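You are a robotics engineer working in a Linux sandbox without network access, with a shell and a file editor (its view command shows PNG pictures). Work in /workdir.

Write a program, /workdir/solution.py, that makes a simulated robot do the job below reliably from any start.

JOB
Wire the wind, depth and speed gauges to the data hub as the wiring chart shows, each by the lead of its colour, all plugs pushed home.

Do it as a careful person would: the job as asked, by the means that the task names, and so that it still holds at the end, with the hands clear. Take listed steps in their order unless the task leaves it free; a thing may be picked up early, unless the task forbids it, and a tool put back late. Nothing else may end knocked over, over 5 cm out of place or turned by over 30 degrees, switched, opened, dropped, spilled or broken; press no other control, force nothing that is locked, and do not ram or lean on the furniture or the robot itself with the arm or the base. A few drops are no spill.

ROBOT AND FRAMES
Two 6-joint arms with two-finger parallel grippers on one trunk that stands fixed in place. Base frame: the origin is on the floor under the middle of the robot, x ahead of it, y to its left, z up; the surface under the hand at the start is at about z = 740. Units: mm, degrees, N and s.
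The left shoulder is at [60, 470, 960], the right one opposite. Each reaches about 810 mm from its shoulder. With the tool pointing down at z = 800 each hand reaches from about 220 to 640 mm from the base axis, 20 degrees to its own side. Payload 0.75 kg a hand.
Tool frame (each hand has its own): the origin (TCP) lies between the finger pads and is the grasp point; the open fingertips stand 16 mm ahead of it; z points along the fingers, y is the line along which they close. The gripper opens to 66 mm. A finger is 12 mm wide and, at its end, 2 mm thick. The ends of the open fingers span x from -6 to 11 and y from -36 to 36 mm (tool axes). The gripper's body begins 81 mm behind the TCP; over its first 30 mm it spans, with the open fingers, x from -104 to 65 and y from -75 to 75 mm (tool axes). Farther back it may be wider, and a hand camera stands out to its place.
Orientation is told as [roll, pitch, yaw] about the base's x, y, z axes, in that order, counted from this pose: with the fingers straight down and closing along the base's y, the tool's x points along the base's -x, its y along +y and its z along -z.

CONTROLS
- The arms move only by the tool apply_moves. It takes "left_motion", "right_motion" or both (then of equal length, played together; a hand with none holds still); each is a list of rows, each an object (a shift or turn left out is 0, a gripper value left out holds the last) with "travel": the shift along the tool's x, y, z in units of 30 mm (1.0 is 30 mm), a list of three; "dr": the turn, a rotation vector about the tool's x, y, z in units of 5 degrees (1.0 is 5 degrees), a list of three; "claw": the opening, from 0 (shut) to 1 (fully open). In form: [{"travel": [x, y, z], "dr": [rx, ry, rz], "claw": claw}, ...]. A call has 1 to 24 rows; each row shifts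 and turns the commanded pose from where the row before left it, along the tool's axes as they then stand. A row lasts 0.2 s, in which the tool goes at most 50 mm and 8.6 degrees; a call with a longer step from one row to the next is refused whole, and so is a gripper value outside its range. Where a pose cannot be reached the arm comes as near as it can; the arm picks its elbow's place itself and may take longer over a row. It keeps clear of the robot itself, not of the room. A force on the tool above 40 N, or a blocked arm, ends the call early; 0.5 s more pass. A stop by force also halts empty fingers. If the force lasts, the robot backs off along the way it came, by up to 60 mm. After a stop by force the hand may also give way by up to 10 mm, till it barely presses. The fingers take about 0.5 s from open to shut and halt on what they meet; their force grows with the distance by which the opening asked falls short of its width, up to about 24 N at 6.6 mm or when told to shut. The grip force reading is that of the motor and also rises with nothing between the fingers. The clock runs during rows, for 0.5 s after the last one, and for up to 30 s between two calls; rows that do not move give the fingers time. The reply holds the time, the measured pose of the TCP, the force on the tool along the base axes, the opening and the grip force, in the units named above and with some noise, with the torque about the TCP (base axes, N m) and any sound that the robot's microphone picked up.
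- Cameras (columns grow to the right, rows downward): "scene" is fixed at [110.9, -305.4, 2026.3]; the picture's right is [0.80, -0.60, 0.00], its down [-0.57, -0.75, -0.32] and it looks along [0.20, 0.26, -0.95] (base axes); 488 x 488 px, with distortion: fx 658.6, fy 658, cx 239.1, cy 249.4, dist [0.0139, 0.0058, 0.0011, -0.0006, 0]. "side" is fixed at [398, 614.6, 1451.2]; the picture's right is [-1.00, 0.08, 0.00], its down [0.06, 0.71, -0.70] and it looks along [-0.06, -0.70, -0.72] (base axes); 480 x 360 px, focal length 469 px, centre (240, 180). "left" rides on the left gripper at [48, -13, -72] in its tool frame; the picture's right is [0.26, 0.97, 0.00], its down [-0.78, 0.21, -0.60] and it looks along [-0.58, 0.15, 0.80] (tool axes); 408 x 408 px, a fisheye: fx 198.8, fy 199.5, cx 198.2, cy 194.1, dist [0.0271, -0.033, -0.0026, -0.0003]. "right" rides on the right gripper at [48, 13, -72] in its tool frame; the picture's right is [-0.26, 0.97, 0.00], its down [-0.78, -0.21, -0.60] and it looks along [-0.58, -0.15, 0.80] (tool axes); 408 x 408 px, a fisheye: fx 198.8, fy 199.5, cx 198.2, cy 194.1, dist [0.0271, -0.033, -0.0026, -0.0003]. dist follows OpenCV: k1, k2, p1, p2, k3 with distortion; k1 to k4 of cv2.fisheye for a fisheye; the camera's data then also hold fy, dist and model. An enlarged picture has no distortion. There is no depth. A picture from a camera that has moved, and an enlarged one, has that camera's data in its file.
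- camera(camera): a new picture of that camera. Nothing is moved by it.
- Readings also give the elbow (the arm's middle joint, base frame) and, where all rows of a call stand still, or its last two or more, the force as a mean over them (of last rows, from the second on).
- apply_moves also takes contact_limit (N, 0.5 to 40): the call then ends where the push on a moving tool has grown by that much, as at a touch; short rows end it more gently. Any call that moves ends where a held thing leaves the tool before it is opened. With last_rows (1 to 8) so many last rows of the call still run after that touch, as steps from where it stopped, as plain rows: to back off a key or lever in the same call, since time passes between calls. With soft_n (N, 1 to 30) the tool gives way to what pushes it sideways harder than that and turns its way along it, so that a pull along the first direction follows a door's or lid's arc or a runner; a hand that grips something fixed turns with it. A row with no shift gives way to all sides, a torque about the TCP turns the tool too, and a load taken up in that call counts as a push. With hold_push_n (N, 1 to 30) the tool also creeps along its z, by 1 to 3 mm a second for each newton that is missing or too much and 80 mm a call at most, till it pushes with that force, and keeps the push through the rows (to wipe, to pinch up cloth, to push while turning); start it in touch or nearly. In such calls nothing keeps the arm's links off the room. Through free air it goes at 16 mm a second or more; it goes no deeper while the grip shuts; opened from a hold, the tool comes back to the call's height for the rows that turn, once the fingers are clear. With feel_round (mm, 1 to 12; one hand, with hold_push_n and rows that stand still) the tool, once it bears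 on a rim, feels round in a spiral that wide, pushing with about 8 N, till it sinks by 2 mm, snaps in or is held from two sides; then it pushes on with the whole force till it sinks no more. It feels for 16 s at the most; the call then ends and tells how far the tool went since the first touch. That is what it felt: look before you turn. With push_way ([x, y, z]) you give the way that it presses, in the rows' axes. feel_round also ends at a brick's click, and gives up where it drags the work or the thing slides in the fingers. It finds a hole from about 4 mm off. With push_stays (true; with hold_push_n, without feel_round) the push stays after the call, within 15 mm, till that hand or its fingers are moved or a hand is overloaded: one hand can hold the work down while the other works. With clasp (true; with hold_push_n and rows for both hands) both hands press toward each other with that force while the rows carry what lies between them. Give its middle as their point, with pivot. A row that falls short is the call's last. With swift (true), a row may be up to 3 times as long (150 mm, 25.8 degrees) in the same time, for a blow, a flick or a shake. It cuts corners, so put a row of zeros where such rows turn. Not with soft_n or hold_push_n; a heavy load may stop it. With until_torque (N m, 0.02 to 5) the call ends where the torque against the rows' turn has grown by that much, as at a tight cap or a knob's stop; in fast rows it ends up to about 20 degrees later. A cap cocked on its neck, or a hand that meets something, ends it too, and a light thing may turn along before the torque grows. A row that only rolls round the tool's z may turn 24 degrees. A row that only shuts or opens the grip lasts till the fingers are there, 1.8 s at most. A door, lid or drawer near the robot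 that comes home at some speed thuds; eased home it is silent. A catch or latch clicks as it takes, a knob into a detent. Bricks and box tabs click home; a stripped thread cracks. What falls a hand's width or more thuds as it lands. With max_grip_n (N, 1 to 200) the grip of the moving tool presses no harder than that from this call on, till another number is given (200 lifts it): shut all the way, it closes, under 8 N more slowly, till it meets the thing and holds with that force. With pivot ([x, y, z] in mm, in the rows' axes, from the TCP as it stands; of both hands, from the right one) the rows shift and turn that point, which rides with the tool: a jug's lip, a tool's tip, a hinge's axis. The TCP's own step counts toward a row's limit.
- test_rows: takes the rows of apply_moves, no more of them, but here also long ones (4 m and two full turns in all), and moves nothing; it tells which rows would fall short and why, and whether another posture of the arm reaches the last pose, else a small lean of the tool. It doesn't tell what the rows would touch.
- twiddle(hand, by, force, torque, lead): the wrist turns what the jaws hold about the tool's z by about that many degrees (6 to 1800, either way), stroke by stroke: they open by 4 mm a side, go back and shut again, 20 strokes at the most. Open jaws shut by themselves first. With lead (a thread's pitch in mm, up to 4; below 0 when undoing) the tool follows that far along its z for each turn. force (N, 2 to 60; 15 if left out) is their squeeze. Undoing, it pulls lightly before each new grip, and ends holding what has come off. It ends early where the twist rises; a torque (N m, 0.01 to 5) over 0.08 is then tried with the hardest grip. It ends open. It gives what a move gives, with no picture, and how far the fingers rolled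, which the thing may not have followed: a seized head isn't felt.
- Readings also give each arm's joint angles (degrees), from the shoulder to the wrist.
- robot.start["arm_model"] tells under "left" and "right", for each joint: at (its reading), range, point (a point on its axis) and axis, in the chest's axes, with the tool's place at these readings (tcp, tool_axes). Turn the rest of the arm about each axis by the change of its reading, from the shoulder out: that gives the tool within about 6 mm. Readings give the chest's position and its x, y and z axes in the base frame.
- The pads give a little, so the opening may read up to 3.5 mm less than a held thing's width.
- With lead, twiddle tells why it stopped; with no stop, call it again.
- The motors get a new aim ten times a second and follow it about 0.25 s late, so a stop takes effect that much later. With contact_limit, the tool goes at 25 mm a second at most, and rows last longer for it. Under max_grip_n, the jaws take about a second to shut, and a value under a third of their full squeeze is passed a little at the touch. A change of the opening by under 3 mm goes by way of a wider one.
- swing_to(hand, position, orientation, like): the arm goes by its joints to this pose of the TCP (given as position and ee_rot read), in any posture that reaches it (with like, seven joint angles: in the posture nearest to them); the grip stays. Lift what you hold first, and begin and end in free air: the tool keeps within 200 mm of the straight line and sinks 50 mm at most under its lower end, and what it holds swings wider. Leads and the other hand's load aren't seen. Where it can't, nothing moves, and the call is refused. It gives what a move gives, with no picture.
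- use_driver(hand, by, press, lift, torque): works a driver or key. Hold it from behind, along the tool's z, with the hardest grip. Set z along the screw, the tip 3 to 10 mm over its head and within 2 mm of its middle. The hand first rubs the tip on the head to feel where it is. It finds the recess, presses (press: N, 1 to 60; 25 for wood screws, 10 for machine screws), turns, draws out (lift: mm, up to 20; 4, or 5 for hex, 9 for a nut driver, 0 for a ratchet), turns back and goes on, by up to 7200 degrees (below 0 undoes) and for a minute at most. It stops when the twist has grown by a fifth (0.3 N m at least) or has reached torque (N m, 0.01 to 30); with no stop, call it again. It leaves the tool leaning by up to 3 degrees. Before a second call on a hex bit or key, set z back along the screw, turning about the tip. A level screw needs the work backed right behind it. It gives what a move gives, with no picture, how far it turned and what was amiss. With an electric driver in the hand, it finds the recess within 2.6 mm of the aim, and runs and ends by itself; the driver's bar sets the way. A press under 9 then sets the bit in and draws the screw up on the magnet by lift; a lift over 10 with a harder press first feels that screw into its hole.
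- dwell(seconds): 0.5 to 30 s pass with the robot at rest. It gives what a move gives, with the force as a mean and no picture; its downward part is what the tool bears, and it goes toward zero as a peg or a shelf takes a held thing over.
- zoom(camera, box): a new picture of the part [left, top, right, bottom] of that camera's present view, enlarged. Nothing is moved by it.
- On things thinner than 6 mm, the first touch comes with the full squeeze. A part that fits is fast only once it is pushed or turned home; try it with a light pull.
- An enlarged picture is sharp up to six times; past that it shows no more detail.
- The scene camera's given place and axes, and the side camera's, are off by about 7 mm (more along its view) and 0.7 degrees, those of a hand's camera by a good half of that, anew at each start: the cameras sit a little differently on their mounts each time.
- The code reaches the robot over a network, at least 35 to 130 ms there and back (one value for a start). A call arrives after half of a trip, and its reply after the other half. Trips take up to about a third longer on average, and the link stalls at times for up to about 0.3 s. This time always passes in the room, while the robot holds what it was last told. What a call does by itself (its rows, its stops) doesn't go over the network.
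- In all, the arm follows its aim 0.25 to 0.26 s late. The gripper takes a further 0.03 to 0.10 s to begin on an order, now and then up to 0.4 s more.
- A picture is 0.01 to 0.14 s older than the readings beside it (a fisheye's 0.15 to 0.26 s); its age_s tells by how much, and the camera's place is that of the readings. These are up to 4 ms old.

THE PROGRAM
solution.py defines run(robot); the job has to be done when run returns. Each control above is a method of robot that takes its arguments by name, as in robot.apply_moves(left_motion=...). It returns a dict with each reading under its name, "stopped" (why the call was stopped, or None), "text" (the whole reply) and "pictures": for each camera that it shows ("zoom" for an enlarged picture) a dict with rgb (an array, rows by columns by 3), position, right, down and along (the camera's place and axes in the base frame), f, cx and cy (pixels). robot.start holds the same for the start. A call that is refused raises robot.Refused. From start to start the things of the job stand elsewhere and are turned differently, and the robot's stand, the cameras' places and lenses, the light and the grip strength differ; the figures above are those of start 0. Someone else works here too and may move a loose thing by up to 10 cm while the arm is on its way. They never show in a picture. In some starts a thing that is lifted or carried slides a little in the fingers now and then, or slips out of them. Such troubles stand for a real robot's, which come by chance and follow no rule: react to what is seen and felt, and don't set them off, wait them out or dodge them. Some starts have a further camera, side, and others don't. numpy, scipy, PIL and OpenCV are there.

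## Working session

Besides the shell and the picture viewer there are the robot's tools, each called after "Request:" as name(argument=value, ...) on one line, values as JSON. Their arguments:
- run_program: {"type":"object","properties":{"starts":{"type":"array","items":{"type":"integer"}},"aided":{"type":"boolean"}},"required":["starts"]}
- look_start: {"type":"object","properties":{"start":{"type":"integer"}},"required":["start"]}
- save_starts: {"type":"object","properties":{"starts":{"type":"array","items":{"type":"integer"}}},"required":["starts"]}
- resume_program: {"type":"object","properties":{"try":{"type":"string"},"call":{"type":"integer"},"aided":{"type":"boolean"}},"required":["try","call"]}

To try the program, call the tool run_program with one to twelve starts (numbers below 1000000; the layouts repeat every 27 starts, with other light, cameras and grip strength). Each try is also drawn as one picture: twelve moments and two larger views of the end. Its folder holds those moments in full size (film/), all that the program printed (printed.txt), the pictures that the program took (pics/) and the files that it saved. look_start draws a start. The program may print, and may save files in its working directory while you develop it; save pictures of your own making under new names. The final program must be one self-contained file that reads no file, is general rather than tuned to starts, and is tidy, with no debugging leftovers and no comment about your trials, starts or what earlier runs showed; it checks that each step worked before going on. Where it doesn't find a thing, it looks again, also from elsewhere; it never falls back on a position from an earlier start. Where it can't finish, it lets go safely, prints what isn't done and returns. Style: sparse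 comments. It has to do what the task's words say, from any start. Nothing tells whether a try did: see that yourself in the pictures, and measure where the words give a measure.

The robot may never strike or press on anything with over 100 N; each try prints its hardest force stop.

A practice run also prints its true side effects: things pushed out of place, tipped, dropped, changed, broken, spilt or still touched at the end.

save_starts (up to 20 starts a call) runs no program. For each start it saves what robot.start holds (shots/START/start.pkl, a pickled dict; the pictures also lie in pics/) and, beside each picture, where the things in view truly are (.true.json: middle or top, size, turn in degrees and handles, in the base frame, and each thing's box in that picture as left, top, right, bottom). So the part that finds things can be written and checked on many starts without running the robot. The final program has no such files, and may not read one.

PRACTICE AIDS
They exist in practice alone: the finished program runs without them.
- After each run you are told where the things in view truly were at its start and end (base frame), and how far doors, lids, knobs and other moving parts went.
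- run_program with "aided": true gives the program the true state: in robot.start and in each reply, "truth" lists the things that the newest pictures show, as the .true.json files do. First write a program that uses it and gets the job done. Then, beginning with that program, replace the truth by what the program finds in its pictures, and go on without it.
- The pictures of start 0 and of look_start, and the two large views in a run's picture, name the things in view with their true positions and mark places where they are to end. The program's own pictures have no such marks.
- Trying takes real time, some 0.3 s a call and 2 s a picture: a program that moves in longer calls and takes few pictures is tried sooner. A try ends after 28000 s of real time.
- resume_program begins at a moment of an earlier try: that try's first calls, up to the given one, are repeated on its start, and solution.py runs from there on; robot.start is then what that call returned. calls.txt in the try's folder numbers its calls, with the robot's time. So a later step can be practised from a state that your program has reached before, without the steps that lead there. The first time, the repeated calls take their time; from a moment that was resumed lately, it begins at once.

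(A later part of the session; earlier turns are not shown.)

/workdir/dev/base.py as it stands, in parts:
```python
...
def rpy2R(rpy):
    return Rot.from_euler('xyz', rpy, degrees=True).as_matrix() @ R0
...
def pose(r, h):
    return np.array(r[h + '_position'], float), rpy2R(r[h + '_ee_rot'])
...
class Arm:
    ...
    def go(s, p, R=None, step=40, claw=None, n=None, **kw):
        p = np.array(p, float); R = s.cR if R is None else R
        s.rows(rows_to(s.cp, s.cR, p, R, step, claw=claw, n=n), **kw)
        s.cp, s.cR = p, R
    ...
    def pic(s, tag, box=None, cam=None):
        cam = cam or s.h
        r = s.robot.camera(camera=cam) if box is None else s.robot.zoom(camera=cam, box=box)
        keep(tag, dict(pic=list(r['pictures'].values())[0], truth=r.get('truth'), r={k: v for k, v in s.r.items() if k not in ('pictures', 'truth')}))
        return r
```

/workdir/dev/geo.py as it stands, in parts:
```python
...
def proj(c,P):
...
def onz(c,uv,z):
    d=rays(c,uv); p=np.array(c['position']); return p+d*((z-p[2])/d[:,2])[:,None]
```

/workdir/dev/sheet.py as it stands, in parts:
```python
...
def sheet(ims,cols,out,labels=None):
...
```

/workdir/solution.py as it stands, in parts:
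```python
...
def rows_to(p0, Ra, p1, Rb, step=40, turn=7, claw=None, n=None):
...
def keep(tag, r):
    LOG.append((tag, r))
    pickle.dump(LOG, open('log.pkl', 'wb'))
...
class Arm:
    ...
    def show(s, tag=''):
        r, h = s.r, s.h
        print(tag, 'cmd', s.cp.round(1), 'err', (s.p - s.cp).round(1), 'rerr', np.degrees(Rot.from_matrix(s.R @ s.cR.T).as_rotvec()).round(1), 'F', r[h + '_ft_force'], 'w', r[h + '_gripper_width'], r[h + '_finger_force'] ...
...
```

View /workdir/tmp/a.png

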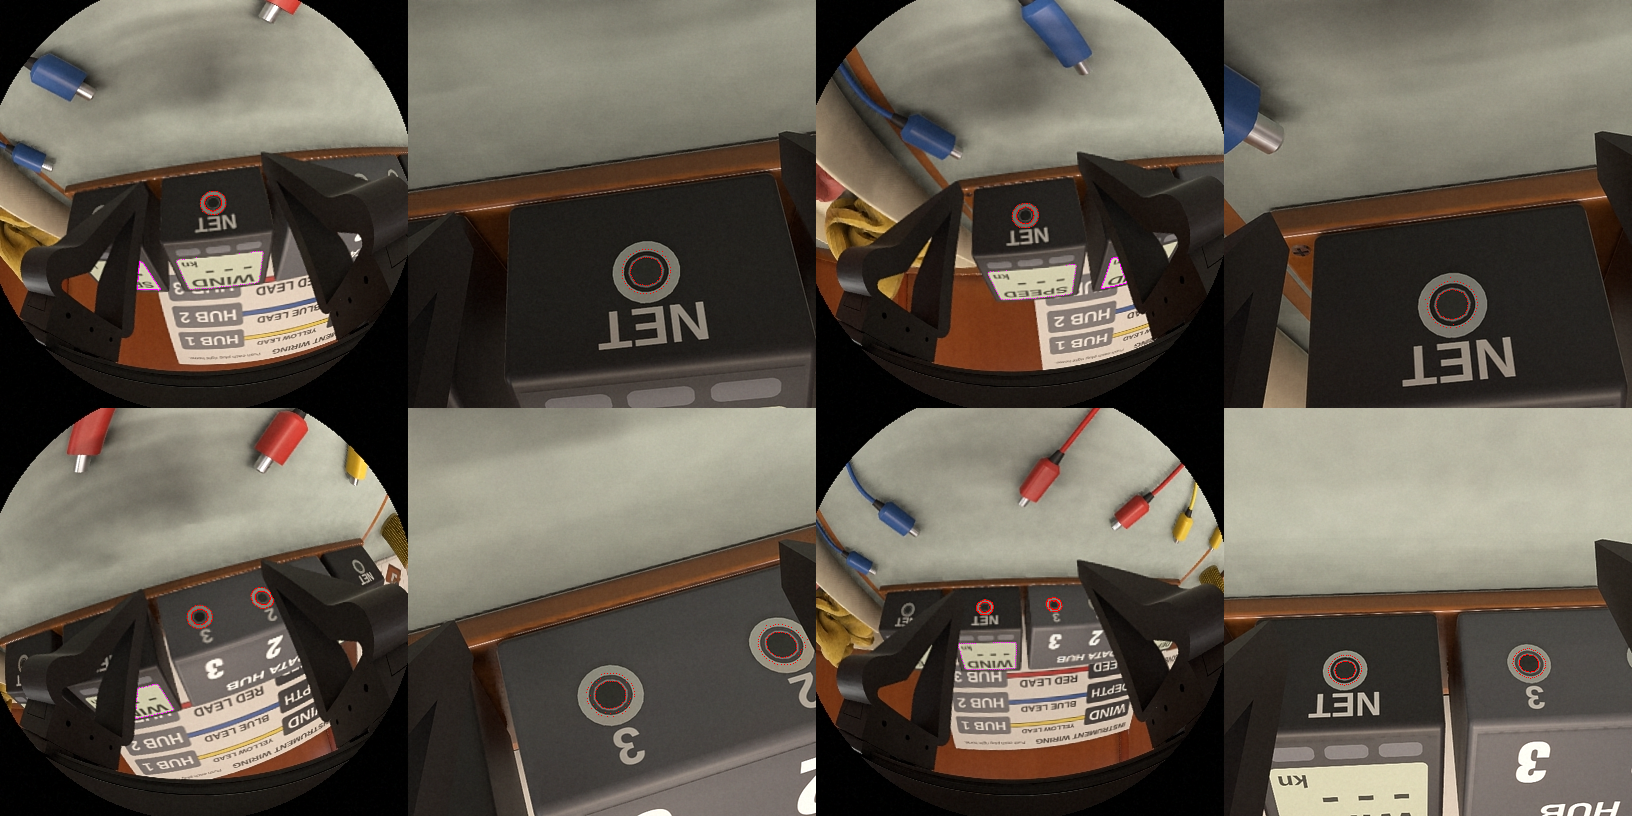

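```bash
cd /workdir; cat > dev/ba2.py <<'E'
import sys; sys.path.insert(0,'dev')
from geo import *; from base import *; from sheet import sheet
from scipy.optimize import least_squares
from scipy.ndimage import map_coordinates, gaussian_filter1d
L=dict(pickle.load(open('runs/004_start0/log.pkl','rb')))
X0=530; Z0=782
names='y0 y1 y4 y5 ro ri lx lz tilt hw ht hb dz dx'.split()
def model(x):
    m=dict(zip(names,x)); Y=[m['y0'],m['y1'],45,-10,m['y4'],m['y5']]
    P=[];N=[];G=[]
    a=np.linspace(0,2*np.pi,32,endpoint=False); u=np.stack([0*a,np.cos(a),np.sin(a)],1)
    for i,y in enumerate(Y):
        hub=i in(1,2,3); c=np.array([X0+hub*m['dx'],y,Z0+hub*m['dz']])
        P+=[c+m['ro']*u,c+m['ri']*u]; N+=[-u,u]; G+=[i]*64
        if not hub:
            t=np.radians(m['tilt']); up=np.array([np.cos(t),0,np.sin(t)]); ey=np.array([0,1,0.]); c=np.array([X0+m['lx'],y,Z0+m['lz']])
            s=np.linspace(-.8,.8,10)[:,None]
            for sg in(1,-1):
                P+=[c+sg*m['hw']*ey+s*m['ht']*up,c+sg*m['ht']*up+s*m['hw']*ey]; N+=[-sg*ey+0*s,-sg*up+0*s]; G+=[10+i]*20
    return np.vstack(P),np.vstack(N),np.array(G)
def corrected(c,w):
    R=Rot.from_rotvec(np.radians(w[:3])).as_matrix(); c=dict(c)
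    for k in('right','down','along'): c[k]=R@c[k]
    c['position']=c['position']+w[3:]; return c
def search(c,g,P,N,rng):
    a=proj(c,P); T=proj(c,P+N*.1)-a; sc=np.linalg.norm(T,axis=1)/.1; n=T/np.linalg.norm(T,axis=1)[:,None]
    s=np.linspace(-1,1,41); half=np.maximum(rng*sc,1.5)
    Q=a[:,None]+n[:,None]*(s[None]*half[:,None])[...,None]
    v=map_coordinates(g,[Q[...,1],Q[...,0]],order=3,mode='constant',cval=0,prefilter=False)
    d=gaussian_filter1d(v,1.5,axis=1,order=1); i=d[:,2:-2].argmax(1)+2; k=np.arange(len(a))
    l,m_,r=d[k,i-1],d[k,i],d[k,i+1]; off=np.clip(.5*(l-r)/(l-2*m_+r-1e-9),-1,1)
    ok=(v[:,20:].max(1)-v[:,:21].min(1)>30)&(m_>=l)&(m_>=r)&(Q.min((1,2))>1)&(Q.max((1,2))<g.shape[0]-2)&((P-c['position'])@c['along']>20)
    return a+n*((i+off-20)/20*half)[:,None],n,ok
ks=[0,1,2,3,4,5,7,8,9,10,11,12,'s']
init={0:[-2.9,-1.8,5.5,-3.7,-7.7,-2.5],1:[-2.9,-1.3,6,-3.7,-7.7,-2.5],2:[-3.2,-2.7,4.4,-5.4,-5.6,-5.3],3:[-2.9,-2.2,5.3,-3.8,-9.7,-3.7],4:[-3,-2.3,5.7,-.5,-11.9,-5.1],5:[-2.4,-1.9,4.2,-3.8,-6.3,-2.7],7:[.1,-.7,.2,8.1,-11.4,-1.2],8:[.1,-1.7,-.4,7.4,-8.8,-3.5],9:[.2,-.7,-.4,8,-8.9,-1.3],10:[-.3,-3.8,-1.4,4.1,-4.3,-13.2],11:[1.4,-1.4,1.2,7.1,-19.1,-2.9],12:[.4,-3.3,-.2,1.1,-7.4,-12.3],'s':[.3,-.1,.3,-2.3,-12.4,-4.6]}
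pics={k:[L[t]['pic'] for t in([f'f{k}',f'z{k}'] if k!='s' else['s','s1','s2','s3'])] for k in ks}
from scipy.ndimage import spline_filter
gs={k:[spline_filter(cv2.cvtColor(c['rgb'],cv2.COLOR_RGB2GRAY).astype(float)) for c in pics[k]] for k in ks}
nm=len(names)
x=np.r_[181,100,-92.5,-192.5,10,6.5,41.9,49.7,27.2,35.15,27,0,0,0,np.concatenate([init[k] for k in ks])]
for rng,fs,free in((4,3,0),(4,2,0),(3,1,0),(2,1,1),(1.5,.5,1),(1,.3,1),(1,.3,1),(1,.3,1)):
    P,N,G=model(x); obs=[]
    for n,k in enumerate(ks):
        for c,g in zip(pics[k],gs[k]):
            q,nn,ok=search(corrected(c,x[nm+6*n:nm+6*n+6]),g,P,N,rng)
            if rng<1.5:
                for gg in set(G):
                    if ok[G==gg].mean()<.5: ok[G==gg]=False
            obs.append((n,c,q[ok],nn[ok],ok))
    x0=x.copy()
    def res(x,split=False):
        P,N,G=model(x); o=[((proj(corrected(c,x[nm+6*n:nm+6*n+6]),P[ok])-q)*nn).sum(1) for n,c,q,nn,ok in obs]
        return o if split else np.concatenate(o+[(x-x0)[:nm]*(.02 if free else 30),(x-x0)[nm:]*.05])
    x=least_squares(res,x,loss='cauchy',f_scale=fs,max_nfev=12).x
print(dict(zip(names,x.round(2).tolist())))
rs=res(x,True); vis=[]
for n,k in enumerate(ks):
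    w=x[nm+6*n:nm+6*n+6]; c=pics[k][0]
    tp=pose(L[f'f{k}']['r'],'right' if k<7 else 'left')[0] if k!='s' else np.array([500,0,780.])
    print(k,w.round(1),[(len(r),float(np.median(np.abs(r)).round(2))) for r,o in zip(rs,obs) if o[0]==n],'tcp err',(Rot.from_rotvec(np.radians(w[:3])).apply(tp-c['position'])+c['position']+w[3:]-tp).round(1))
E
time python3 dev/ba2.py
```

```text
{'y0': 182.62, 'y1': 100.06, 'y4': -92.51, 'y5': -192.64, 'ro': 9.84, 'ri': 6.44, 'lx': 43.1, 'lz': 49.69, 'tilt': 26.31, 'hw': 35.32, 'ht': 27.12, 'hb': 0.0, 'dz': 0.17, 'dx': -0.17}
0 [-3.4 -1.3  5.1 -3.6 -6.  -1.5] [(124, 0.22), (64, 0.13)] tcp err [-1.7 -1.9  0.8]
1 [-2.6 -0.8  6.2 -3.6 -8.5 -1.1] [(124, 0.25), (64, 0.15)] tcp err [-1.8 -2.4  0.4]
2 [-2.9 -2.1  5.1 -4.4 -7.3 -3.3] [(253, 0.29), (123, 0.18)] tcp err [-3.5 -2.9 -0.9]
3 [ -2.6  -1.9   5.3  -2.7 -10.1  -2.4] [(227, 0.32), (151, 0.13)] tcp err [-1.5 -5.  -0. ]
4 [ -2.8  -1.8   6.    0.8 -13.4  -3.4] [(236, 0.44), (148, 0.13)] tcp err [-0.8 -8.1 -2.6]
5 [-2.3 -1.7  4.2 -4.1 -6.5 -1.1] [(196, 0.42), (149, 0.1)] tcp err [-1.1 -5.6  0.9]
7 [-0.5 -0.4 -0.5  8.  -7.1 -0.2] [(104, 0.31), (64, 0.1)] tcp err [ 8.4 -8.2  0.2]
8 [  0.5  -1.2   0.7   7.2 -11.   -1.7] [(129, 0.23), (64, 0.17)] tcp err [ 8.  -9.7  0. ]
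9 [ 0.2 -0.3 -0.4  7.9 -8.8  0.3] [(188, 0.41), (122, 0.08)] tcp err [ 8.1 -9.1  0.7]
10 [ 0.1 -0.4 -0.4  7.8 -8.5  0.4] [(184, 0.42), (192, 0.06)] tcp err [ 8.1 -8.9  0.9]
11 [ 0.2 -0.5 -0.5  8.5 -8.8 -0. ] [(226, 0.49), (184, 0.13)] tcp err [ 8.7 -9.3  0.5]
12 [ 0.3 -0.9 -0.3  5.9 -6.2 -2.7] [(223, 0.53), (192, 0.1)] tcp err [ 7.1 -6.2 -1.8]
s [  0.2  -0.1   0.3  -3.  -11.7   2.8] [(492, 0.27), (164, 0.17), (189, 0.22), (190, 0.14)] tcp err [-2.3 -4.9  4.7]
real	0m15.920s
user	0m28.625s
sys	0m0.180s
```

```bash
cd /workdir; cat dev/base.py dev/geo.py > tmp/lib.py; cat > dev/e4.py <<'E'
def zoom_at(a, tag, P, half):
    c = a.pic(tag + 'f')['pictures'][a.h]
    uv = proj(c, np.array(P, float)); s = half / np.linalg.norm(c['position'] - P) * 199
    a.pic(tag, [int(uv[0] - s), int(uv[1] - s), int(uv[0] + s), int(uv[1] + s)])
def run(robot):
    a = Arm(robot, 'right'); b = Arm(robot, 'left')
    a.go([330, -330, 1000])
    P = np.array([409 - 8, 141 + 9, 748.])
    b.go([440, 160, 800], rpy2R([0, 5, 0]), claw=1); b.go(b.cp); zoom_at(b, 'top', P, 40)
    b.go([410, 140, 850])
    b.go([405, 160, 800], rpy2R([0, -35, -75])); b.go([405, 160, 775]); b.go(b.cp); zoom_at(b, 'side', P, 36)
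    b.go([410, 140, 850])
    b.go([400, 148, 800], rpy2R([0, -45, 15])); b.go([400, 148, 768]); b.go(b.cp); zoom_at(b, 'rear', P - [10, 2, 0], 16)
    b.go([410, 140, 850])
E
cat tmp/lib.py dev/e4.py > solution.py
```

```text
(no output)
```

Request:
run_program(starts=[0], aided=true)

```text
start 0: the program ran to its end; ended at 16 s after 18 calls; force stops 0; side effects: none; picture: runs/006_start0/film.png
truly, at the start (base frame, mm): yellow lead middle [297.0, 165.0, 744.0]; yellow plug middle [406.0, 237.0, 748.0], turned -74.0 degrees; yellow plug middle [409.0, 141.0, 748.0], turned -77.0 degrees; red lead middle [295.0, 62.0, 744.0]; red plug middle [407.0, 59.0, 748.0], turned -118.0 degrees; red plug middle [386.0, -33.0, 748.0], turned -118.0 degrees; blue lead middle [332.0, -235.0, 743.0]; blue plug middle [412.0, -157.0, 748.0], turned -58.0 degrees; blue plug middle [462.0, -238.0, 748.0], turned -58.0 degrees; scrap tray middle [320.0, 335.0, 752.0], turned -90.0 degrees; new filter element middle [500.0, 328.0, 776.0], turned -90.0 degrees; red t-shirt middle [365.0, -409.0, 767.0], its own corners (two of the hem, then the upper outer ends) [[393.0, -422.0, 746.0], [404.0, -399.0, 746.0], [354.0, -317.0, 745.0], [458.0, -485.0, 745.0]], the middle of its top edge [351.0, -453.0, 745.0], 25% lying open; washing basket middle [488.0, -398.0, 765.0], turned -90.0 degrees; yellow t-shirt middle [593.0, -392.0, 778.0], its own corners (two of the hem, then the upper outer ends) [[610.0, -370.0, 745.0], [602.0, -421.0, 746.0], [630.0, -474.0, 745.0], [543.0, -344.0, 745.0]], the middle of its top edge [596.0, -421.0, 811.0], 18% lying open
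truly, at the end (base frame, mm): yellow lead middle [297.0, 165.0, 744.0]; yellow plug middle [406.0, 237.0, 748.0], turned -74.0 degrees; yellow plug middle [409.0, 141.0, 748.0], turned -77.0 degrees; red lead middle [295.0, 62.0, 744.0]; red plug middle [407.0, 59.0, 748.0], turned -118.0 degrees; red plug middle [386.0, -33.0, 748.0], turned -118.0 degrees; blue lead middle [332.0, -235.0, 743.0]; blue plug middle [412.0, -157.0, 748.0], turned -58.0 degrees; blue plug middle [462.0, -238.0, 748.0], turned -58.0 degrees; red t-shirt middle [365.0, -409.0, 767.0], its own corners (two of the hem, then the upper outer ends) [[393.0, -422.0, 746.0], [404.0, -399.0, 746.0], [354.0, -317.0, 745.0], [458.0, -485.0, 745.0]], the middle of its top edge [351.0, -453.0, 745.0], 25% lying open; new filter element middle [500.0, 328.0, 776.0], turned -90.0 degrees; scrap tray middle [320.0, 335.0, 752.0], turned -90.0 degrees; washing basket middle [488.0, -398.0, 765.0], turned -90.0 degrees; wiring chart middle [728.0, 18.0, 873.0], turned -88.0 degrees; yellow t-shirt middle [593.0, -392.0, 778.0], its own corners (two of the hem, then the upper outer ends) [[610.0, -370.0, 745.0], [602.0, -421.0, 746.0], [630.0, -474.0, 745.0], [543.0, -344.0, 745.0]], the middle of its top edge [596.0, -421.0, 811.0], 18% lying open; tee bolt middle [419.0, 557.0, 807.0], turned -140.0 degrees
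```

```bash
cd /workdir; python3 - <<'E'
import sys; sys.path.insert(0,'dev')
from geo import *; from sheet import sheet
L=dict(pickle.load(open('runs/006_start0/log.pkl','rb')))
ims=[cv2.resize(L[t]['pic']['rgb'][:,:,::-1],None,fx=1.4,fy=1.4,interpolation=cv2.INTER_CUBIC) for t in('top','side','rear')]
sheet(ims,3,'tmp/a.png')
E
```

```text
(no output)
```

View /workdir/tmp/a.png

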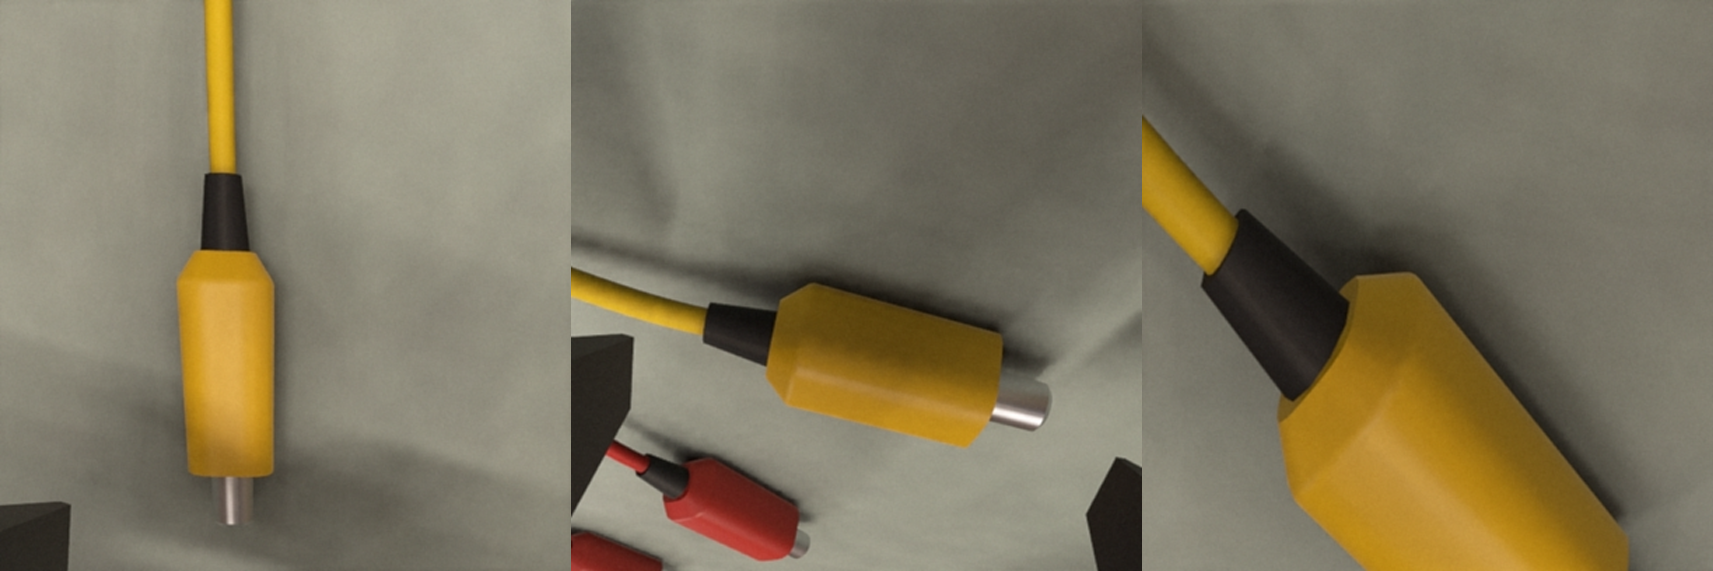

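```bash
cd /workdir; cat > dev/plugfit.py <<'E'
import sys; sys.path.insert(0,'dev')
from geo import *; from base import *; from sheet import sheet
from scipy.optimize import least_squares
from scipy.ndimage import map_coordinates, gaussian_filter1d
L5=dict(pickle.load(open('runs/005_start0/log.pkl','rb'))); L6=dict(pickle.load(open('runs/006_start0/log.pkl','rb')))
def sig(rgb,col):
    r,g,b=np.moveaxis(rgb.astype(float),2,0)
    return {'y':(r+g)/2-b,'r':r-(g+b)/2,'b':b-r}[col]
def frame(w):
    return Rot.from_euler('ZYX',w[3:6],degrees=True).as_matrix()
def verts(w,prof,N):
    a=np.arange(N)*2*np.pi/N
    V=np.vstack([np.stack([s+0*a,r*np.cos(a),r*np.sin(a)],1) for s,r in prof])
    return V@frame(w).T+w[:3]
def outline(uv,step=4):
    h=cv2.convexHull(uv.astype(np.float32),returnPoints=False)[:,0]; I=[];J=[];T=[]
    for i,j in zip(h,np.roll(h,-1)):
        n=int(np.linalg.norm(uv[i]-uv[j])/step)
        I+=[i]*n;J+=[j]*n;T+=list((np.arange(n)+.5)/max(n,1))
    I,J,T=np.array(I),np.array(J),np.array(T)[:,None]
    p=uv[I]*(1-T)+uv[J]*T; d=uv[J]-uv[I]; n=d[:,::-1]*[1,-1]/np.linalg.norm(d,axis=1)[:,None]
    n*=np.sign(((uv.mean(0)-p)*n).sum(1))[:,None]
    return I,J,T,p,n,uv[h].astype(np.float32)
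def search(g,a,n,half):
    s=np.linspace(-1,1,41); Q=a[:,None]+n[:,None]*(s[None]*half)[...,None]
    v=map_coordinates(g,[Q[...,1],Q[...,0]],order=1,mode='nearest')
    d=gaussian_filter1d(v,max(1,1.2*20/half),axis=1,order=1); i=d[:,2:-2].argmax(1)+2; k=np.arange(len(a))
    l,m_,r=d[k,i-1],d[k,i],d[k,i+1]; off=np.clip(.5*(l-r)/(l-2*m_+r-1e-9),-1,1)
    ok=(m_*20/half>2.5)&(m_>=l)&(m_>=r)&(Q.min((1,2))>1)&(Q.max((1,2))<g.shape[0]-2)
    return a+n*((i+off-20)/20*half)[:,None],ok
def init(c,col,yaw,z=None):
    g=sig(c['rgb'],col); m=(g>45).astype(np.uint8); k=int(c['f']/100*7)|1
    m=cv2.morphologyEx(m,cv2.MORPH_OPEN,cv2.getStructuringElement(cv2.MORPH_ELLIPSE,(k,k)))
    n,lab,st,ce=cv2.connectedComponentsWithStats(m); i=st[1:,4].argmax()+1
    P=onz(c,[ce[i]],z)[0]; a=np.radians(yaw)
    return np.r_[P+17*np.array([np.cos(a),np.sin(a),0]),yaw,0,0]
V=[(L6['top']['pic'],'y',13,748),(L6['side']['pic'],'y',13,748),(L5['h2']['pic'],'r',-33,748),(L5['g1']['pic'],'r',-33,748),(L5['c1']['pic'],'r',-28,748),(L5['l1']['pic'],'r',-28,782),(L5['m1']['pic'],'r',2,782)]
def profs(x): return [(0,8),(-x[0],8),(-x[0]-x[1],x[2])],[(-x[0]-x[1],x[3]),(-x[0]-x[1]-x[5],x[4])]
for N in map(int,sys.argv[1:]):
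  x=np.r_[30,4,5.5,3.6,2.8,11,np.concatenate([init(*v) for v in V])]
  for rng,fs,free in((3,8,0),(2,4,0),(1.5,3,0),(1,2,1),(1,1,1),(.7,1,1),(.5,.7,1),(.5,.7,1),(.5,.5,1),(.5,.5,1)):
    obs=[]; vis=[]
    for k,(c,col,_,_) in enumerate(V):
        w=x[6+6*k:12+6*k]; g=sig(c['rgb'],col); half=rng*c['f']/np.linalg.norm(w[:3]-c['position'])
        ub,ur=[proj(c,verts(w,p,n_)) for p,n_ in zip(profs(x),(N,N))]
        ob,orr=outline(ub),outline(ur); im=c['rgb'][:,:,::-1].copy()
        for part,(o,other) in enumerate(((ob,orr),(orr,ob))):
            I,J,T,p,n,_=o; dist=np.array([cv2.pointPolygonTest(other[5],tuple(q),True) for q in p])
            q,ok=search(g,p,n*(1 if part==0 else -1),half)
            ok&=(dist<-half) if part==0 else (dist>half)&(I<N)&(J<N)|(dist>half)&((I<N)!=(J<N))
            obs.append((k,c,part,I[ok],J[ok],T[ok],q[ok],n[ok]))
            for u in q[ok]: im[int(round(u[1])),int(round(u[0]))]=(0,255,0)
            cv2.polylines(im,[(o[5]*16).astype(np.int32)],True,(255,255,255),1,cv2.LINE_AA,4)
        vis.append(im)
    x0=x.copy()
    def res(x,split=False):
        o=[]
        for k,c,part,I,J,T,q,n in obs:
            uv=proj(c,verts(x[6+6*k:12+6*k],profs(x)[part],N)); o.append(((uv[I]*(1-T)+uv[J]*T-q)*n).sum(1))
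        return o if split else np.concatenate(o+[(x-x0)[:6]*(np.r_[.1,.1,.1,.1,3,3] if free else 100),(x-x0)[6:]*.05])
    x=least_squares(res,x,loss='cauchy',f_scale=fs,max_nfev=10).x
  print(N,x[:6].round(2),[float(np.median(np.abs(r)).round(2)) for r in res(x,True) if len(r)])
  for k,v in enumerate(V):
    w=x[6+6*k:12+6*k]; print('  ',w.round(1),np.linalg.norm(w[:3]-v[0]['position']).round(1))
  sheet(vis,4,'tmp/a.png')
E
time python3 dev/plugfit.py 8 12 16 10
```

```text
8 [30.29  4.36  5.18  3.82  2.49 10.98] [0.02, 0.15, 0.04, 0.17, 0.12, 0.23, 0.18, 0.28, 0.33, 0.32, 0.34, 0.36, 1.12]
   [422.7 143.6 751.7  13.5  -2.6  -4.3] 129.9
   [ 4.161e+02  1.594e+02  7.568e+02  1.350e+01  5.000e-01 -1.190e+01] 100.2
   [397.7 -46.2 744.1 -34.1   6.5  10.8] 133.0
   [398.9 -47.8 748.5 -33.8   3.7 -19.3] 114.9
   [399.8 -38.4 750.7 -29.1   4.2  -2.5] 109.7
   [397.5 -42.  783.9 -29.1   4.2  -4.5] 110.0
   [497.4 -10.3 784.2   4.4   1.  -17.6] 116.3
12 [29.2   4.09  5.96  3.85  2.46 10.97] [0.03, 0.03, 0.09, 0.12, 0.25, 0.16, 0.32, 0.17, 0.35, 0.11, 1.03, 0.41]
   [422.2 143.8 755.1  13.8  -5.9  12.4] 126.5
   [4.203e+02 1.604e+02 7.568e+02 1.350e+01 4.000e-01 4.400e+00] 101.4
   [400.6 -48.  741.7 -33.1   1.9  -8.7] 137.1
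   [398.2 -47.3 748.9 -33.5   2.4  12.1] 113.9
   [ 4.016e+02 -3.940e+01  7.493e+02 -2.840e+01  2.700e+00 -7.000e-01] 112.2
   [399.2 -43.2 782.4 -28.5   2.9  -2.4] 112.6
   [493.1 -10.7 785.    3.6   2.6  -2.3] 112.1
16 [30.24  3.67  5.92  3.86  2.57 10.98] [0.03, 0.05, 0.09, 0.09, 0.26, 0.16, 0.33, 0.17, 0.33, 0.14, 0.61, 0.25]
   [422.7 143.7 752.9  13.8  -5.9  -4.2] 128.7
   [415.6 159.7 757.   12.7   0.9   4.3] 99.6
   [400.5 -47.8 741.7 -33.1   3.2 -11.7] 136.9
   [399.  -48.  748.5 -33.7   2.4   9. ] 115.0
   [403.1 -40.8 748.4 -28.8   2.6   8.9] 114.4
   [400.6 -44.3 781.6 -28.7   2.7   5.8] 114.5
   [494.3 -10.4 785.1   4.1   1.7  -9.6] 113.1
10 [28.49  5.59  6.21  3.93  2.67 10.99] [0.03, 0.07, 0.12, 0.08, 0.19, 0.16, 0.31, 0.13, 0.23, 0.13, 0.57, 0.16]
   [422.7 143.7 752.6  13.7  -5.2  -4.3] 129.0
   [414.8 161.  757.9  12.2   1.3   1.4] 97.9
   [400.6 -48.2 741.9 -33.4   2.7   1.6] 137.0
   [398.9 -47.8 748.7 -33.5   2.6  13.8] 114.8
   [402.2 -39.8 749.1 -28.4   3.    7.9] 112.9
   [400.  -43.6 782.1 -28.4   2.9   7.7] 113.5
   [495.2 -10.6 784.    3.7   2.8 -14.1] 114.4
real	0m14.308s
user	0m27.735s
sys	0m0.116s
```

View /workdir/tmp/a.png

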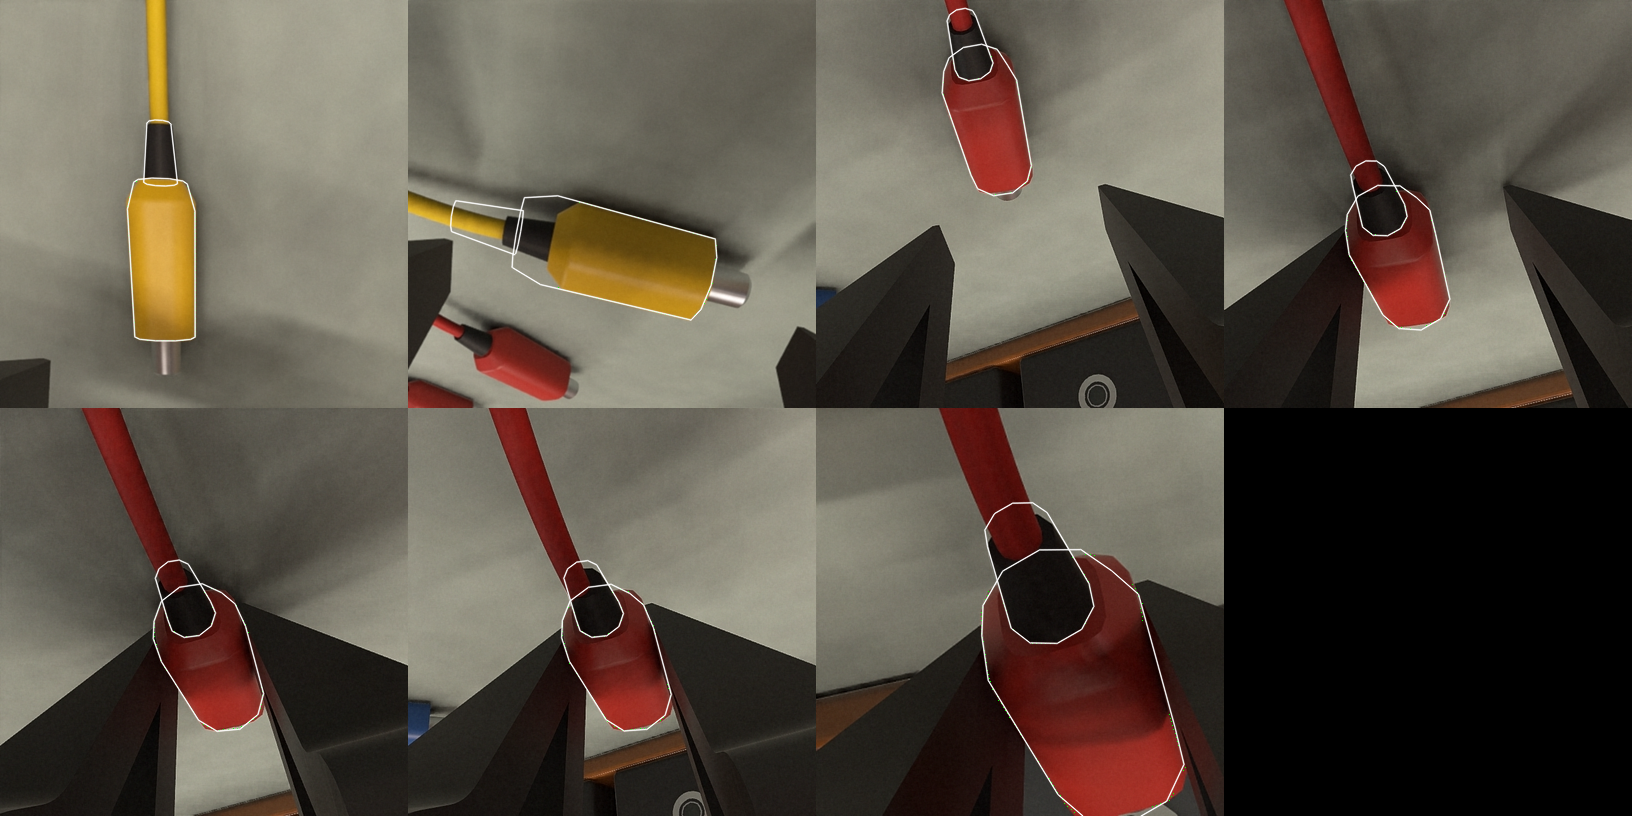

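```bash
cd /workdir; python3 - <<'E'
s=open('dev/plugfit.py').read()
s=s.replace("V=np.vstack([np.stack([s+0*a,r*np.cos(a),r*np.sin(a)],1) for s,r in prof])","V=np.vstack([np.stack([s+0*a,r*np.sign(np.cos(a))*np.abs(np.cos(a)).round(9)**(2/e),asp*r*np.sign(np.sin(a))*np.abs(np.sin(a)).round(9)**(2/e)],1) for s,r,e,asp in prof])")
s=s.replace("def profs(x): return [(0,8),(-x[0],8),(-x[0]-x[1],x[2])],[(-x[0]-x[1],x[3]),(-x[0]-x[1]-x[5],x[4])]","def profs(x): return [(0,x[8],x[6],x[9]),(-x[0],8,x[6],x[9]),(-x[0]-x[1],x[2],x[7],1)],[(-x[0]-x[1],x[3],2,1),(-x[0]-x[1]-x[5],x[4],2,1)]")
s=s.replace("x=np.r_[30,4,5.5,3.6,2.8,11,","x=np.r_[30,4,5.5,3.6,2.8,11,3.5,3,8,1,").replace("x[6+6*k:12+6*k]","x[10+6*k:16+6*k]").replace("(x-x0)[:6]*(np.r_[.1,.1,.1,.1,3,3]","(x-x0)[:10]*(np.r_[.1,.1,.1,.1,3,3,.1,.1,.1,1]").replace("(x-x0)[6:]","(x-x0)[10:]").replace("x[:6].round","x[:10].round")
s=s.replace("((3,8,0),(2,4,0),(1.5,3,0),","((4,10,0),(4,10,0),(3,8,0),(2,4,0),(1.5,3,0),(1.5,3,1),(1.5,3,1),").replace("import sys;","import sys,numpy as np; np.set_printoptions(suppress=True);")
s=s.replace("(L6['side']['pic'],'y',13,748)","(L6['side']['pic'],'y',13,752)").replace("zip(profs(x),(N,N))","zip(profs(x),(N,N))")
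open('dev/plugfit.py','w').write(s)
E
time python3 dev/plugfit.py 12 20 24 32 16
```

```text
12 [29.97  4.1   4.92  4.22  2.91 11.01  3.88  3.63  7.8   1.  ] [0.03, 0.31, 0.09, 0.44, 0.04, 0.06, 0.13, 0.11, 0.17, 0.15, 0.14, 0.09, 0.57, 0.34]
   [422.4 143.5 750.   13.3   1.1   1.6] 131.4
   [423.  148.6 749.   14.7  -0.3  -1.4] 115.2
   [403.  -49.5 738.9 -32.6   1.6   1.9] 141.0
   [403.4 -51.  745.3 -32.6   1.4   0.6] 121.2
   [407.8 -43.4 745.7 -27.5   0.6  -3.5] 120.4
   [405.4 -47.  778.9 -27.4   0.6  -5. ] 120.6
   [500.1 -10.2 781.2   4.2   0.9   3.7] 120.1
20 [30.43  4.39  4.93  4.21  2.93 11.01  3.96  3.2   7.89  1.01] [0.02, 0.04, 0.04, 0.09, 0.02, 0.03, 0.06, 0.04, 0.09, 0.07, 0.08, 0.06, 0.3, 0.16]
   [422.9 143.6 748.2  13.4  -0.6   2.5] 133.3
   [424.  147.  747.9  14.5  -0.2  -2.2] 117.4
   [404.1 -50.3 737.5 -32.6   2.4   1.7] 143.0
   [404.7 -52.2 744.3 -32.7   1.8   1.3] 123.2
   [409.  -44.3 744.8 -27.7   1.1  -2.4] 122.2
   [406.5 -47.9 778.  -27.6   1.2  -3.8] 122.3
   [501.6 -10.2 780.2   4.2   1.6   5.6] 121.9
24 [30.32  4.26  5.11  4.22  2.95 11.01  3.88  2.86  7.86  1.01] [0.01, 0.05, 0.1, 0.02, 0.03, 0.07, 0.11, 0.08, 0.1, 0.08, 0.07, 0.29, 0.19]
   [422.9 143.7 750.8  13.7  -4.5   0.1] 130.9
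   [423.7 147.3 748.1  14.5  -0.2  -2.8] 116.9
   [404.  -50.3 737.7 -32.6   2.    1.8] 142.8
   [404.7 -52.2 744.3 -32.7   1.5   1.4] 123.2
   [409.  -44.3 744.8 -27.6   0.8  -2.7] 122.1
   [406.5 -47.9 778.1 -27.6   0.9  -4.3] 122.2
   [501.7 -10.1 780.2   4.3   1.2   5.5] 122.0
32 [30.05  4.22  5.08  4.22  2.96 11.01  3.95  3.74  7.81  1.01] [0.01, 0.05, 0.02, 0.01, 0.07, 0.1, 0.09, 0.11, 0.09, 0.08, 0.29, 0.2]
   [422.8 143.8 752.1  13.8  -5.8  -1.5] 129.5
   [423.6 147.9 748.5  15.4  -0.8  -2.1] 116.3
   [404.  -50.3 737.8 -32.5   1.1   1.9] 142.7
   [404.6 -52.1 744.5 -32.6   1.1   1.5] 123.0
   [408.8 -44.2 745.  -27.6   0.5  -2.8] 121.8
   [406.3 -47.8 778.2 -27.5   0.5  -4.5] 121.9
   [501.5 -10.2 780.4   4.2   0.8   5.1] 121.7
16 [30.23  4.02  5.22  4.23  2.92 11.01  3.82  2.68  7.85  1.  ] [0.01, 0.06, 0.46, 0.02, 0.07, 0.07, 0.04, 0.08, 0.11, 0.09, 0.08, 0.3, 0.31]
   [422.8 143.7 750.7  13.6  -3.6   1. ] 130.9
   [423.4 147.9 748.6  14.6  -0.3  -4.7] 116.1
   [403.6 -49.9 738.2 -32.6   1.5   1.7] 142.1
   [404.2 -51.7 744.8 -32.6   1.2   2.1] 122.4
   [408.6 -44.  745.2 -27.5   0.5  -1.9] 121.5
   [406.1 -47.6 778.4 -27.4   0.5  -3.6] 121.6
   [501.3 -10.1 780.5   4.3   0.8   6. ] 121.4/workdir/dev/plugfit.py:13: RuntimeWarning: divide by zero encountered in power
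  V=np.vstack([np.stack([s+0*a,r*np.sign(np.cos(a))*np.abs(np.cos(a)).round(9)**(2/e),asp*r*np.sign(np.sin(a))*np.abs(np.sin(a)).round(9)**(2/e)],1) for s,r,e,asp in prof])
/workdir/dev/plugfit.py:13: RuntimeWarning: invalid value encountered in multiply
  V=np.vstack([np.stack([s+0*a,r*np.sign(np.cos(a))*np.abs(np.cos(a)).round(9)**(2/e),asp*r*np.sign(np.sin(a))*np.abs(np.sin(a)).round(9)**(2/e)],1) for s,r,e,asp in prof])
/workdir/dev/geo.py:17: RuntimeWarning: invalid value encountered in matmul
  P=np.asarray(P,float); q=(P.reshape(-1,3)-np.array(c['position']))@axes(c)

real	0m34.736s
user	1m6.356s
sys	0m0.184s
```

View /workdir/tmp/a.png

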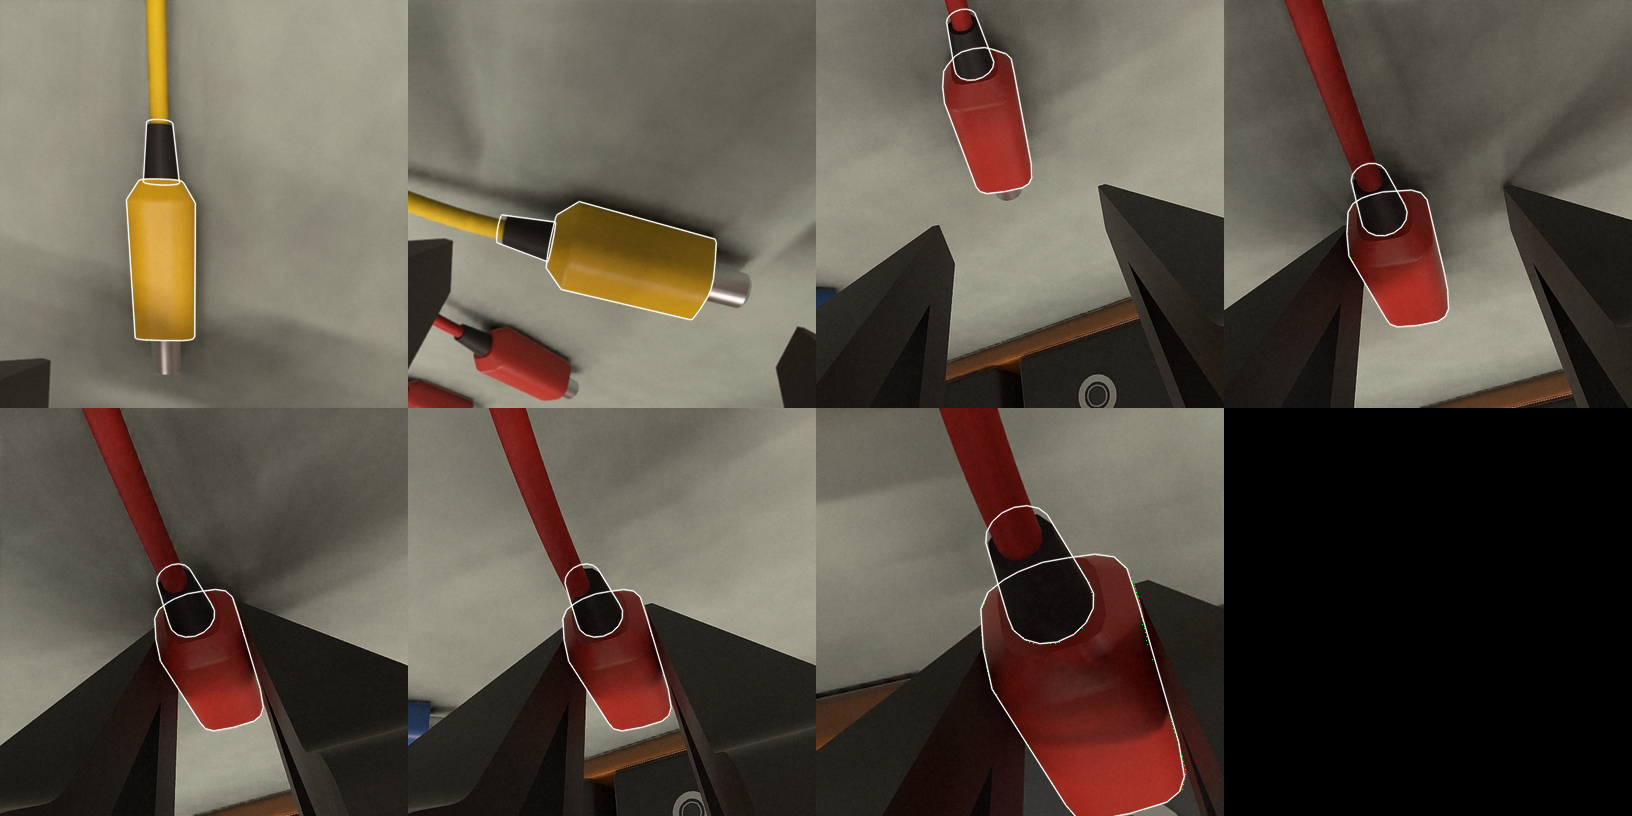

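```bash
cd /workdir; cat > dev/e5.py <<'E'
def run(robot):
    a = Arm(robot, 'right'); b = Arm(robot, 'left')
    rng = np.random.default_rng(0)
    keep('start', {k: v for k, v in robot.start.items() if k != 'pictures'})
    for y, x, roll in ((200, 440, 0), (130, 440, 15)):
        base = {a: (np.array([x, -y, 830.]), rpy2R([roll, -25, 0])), b: (np.array([x, y, 830.]), rpy2R([-roll, -25, 0]))}
        for k in range(16):
            mv = {}
            for arm in (a, b):
                p = base[arm][0] + rng.normal(0, 9, 3); R = Rot.from_rotvec(rng.normal(0, 0.03, 3)).as_matrix() @ base[arm][1]
                mv[arm.h + '_motion'] = rows_to(arm.cp, arm.cR, p, R, n=12 if k == 0 else 2) + [{'travel': [0, 0, 0]}] * (2 if k % 2 else 0)
                arm.cp, arm.cR = p, R
            r = robot.apply_moves(**mv)
            keep('m', dict(k=k, r={k: v for k, v in r.items() if k != 'pictures'}, right=(a.cp, a.cR), left=(b.cp, b.cR)))
            r = robot.dwell(seconds=0.5)
            keep('d', dict(k=k, r={k: v for k, v in r.items() if k != 'pictures'}, right=(a.cp, a.cR), left=(b.cp, b.cR)))
    r = robot.swing_to(hand='right', position=[420, -180, 850], orientation=[0, -25, 0]); print(r['text'])
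    a.cp, a.cR = np.array([420, -180, 850.]), rpy2R([0, -25, 0]); a.r = r; a.show()
    for d in ([10, 0, 0], [-10, 0, 0], [0, 0, 20], [0, 0, -20]):
        a.go(a.cp + d); a.show()
E
cat tmp/lib.py dev/e5.py > solution.py
```

```text
(no output)
```

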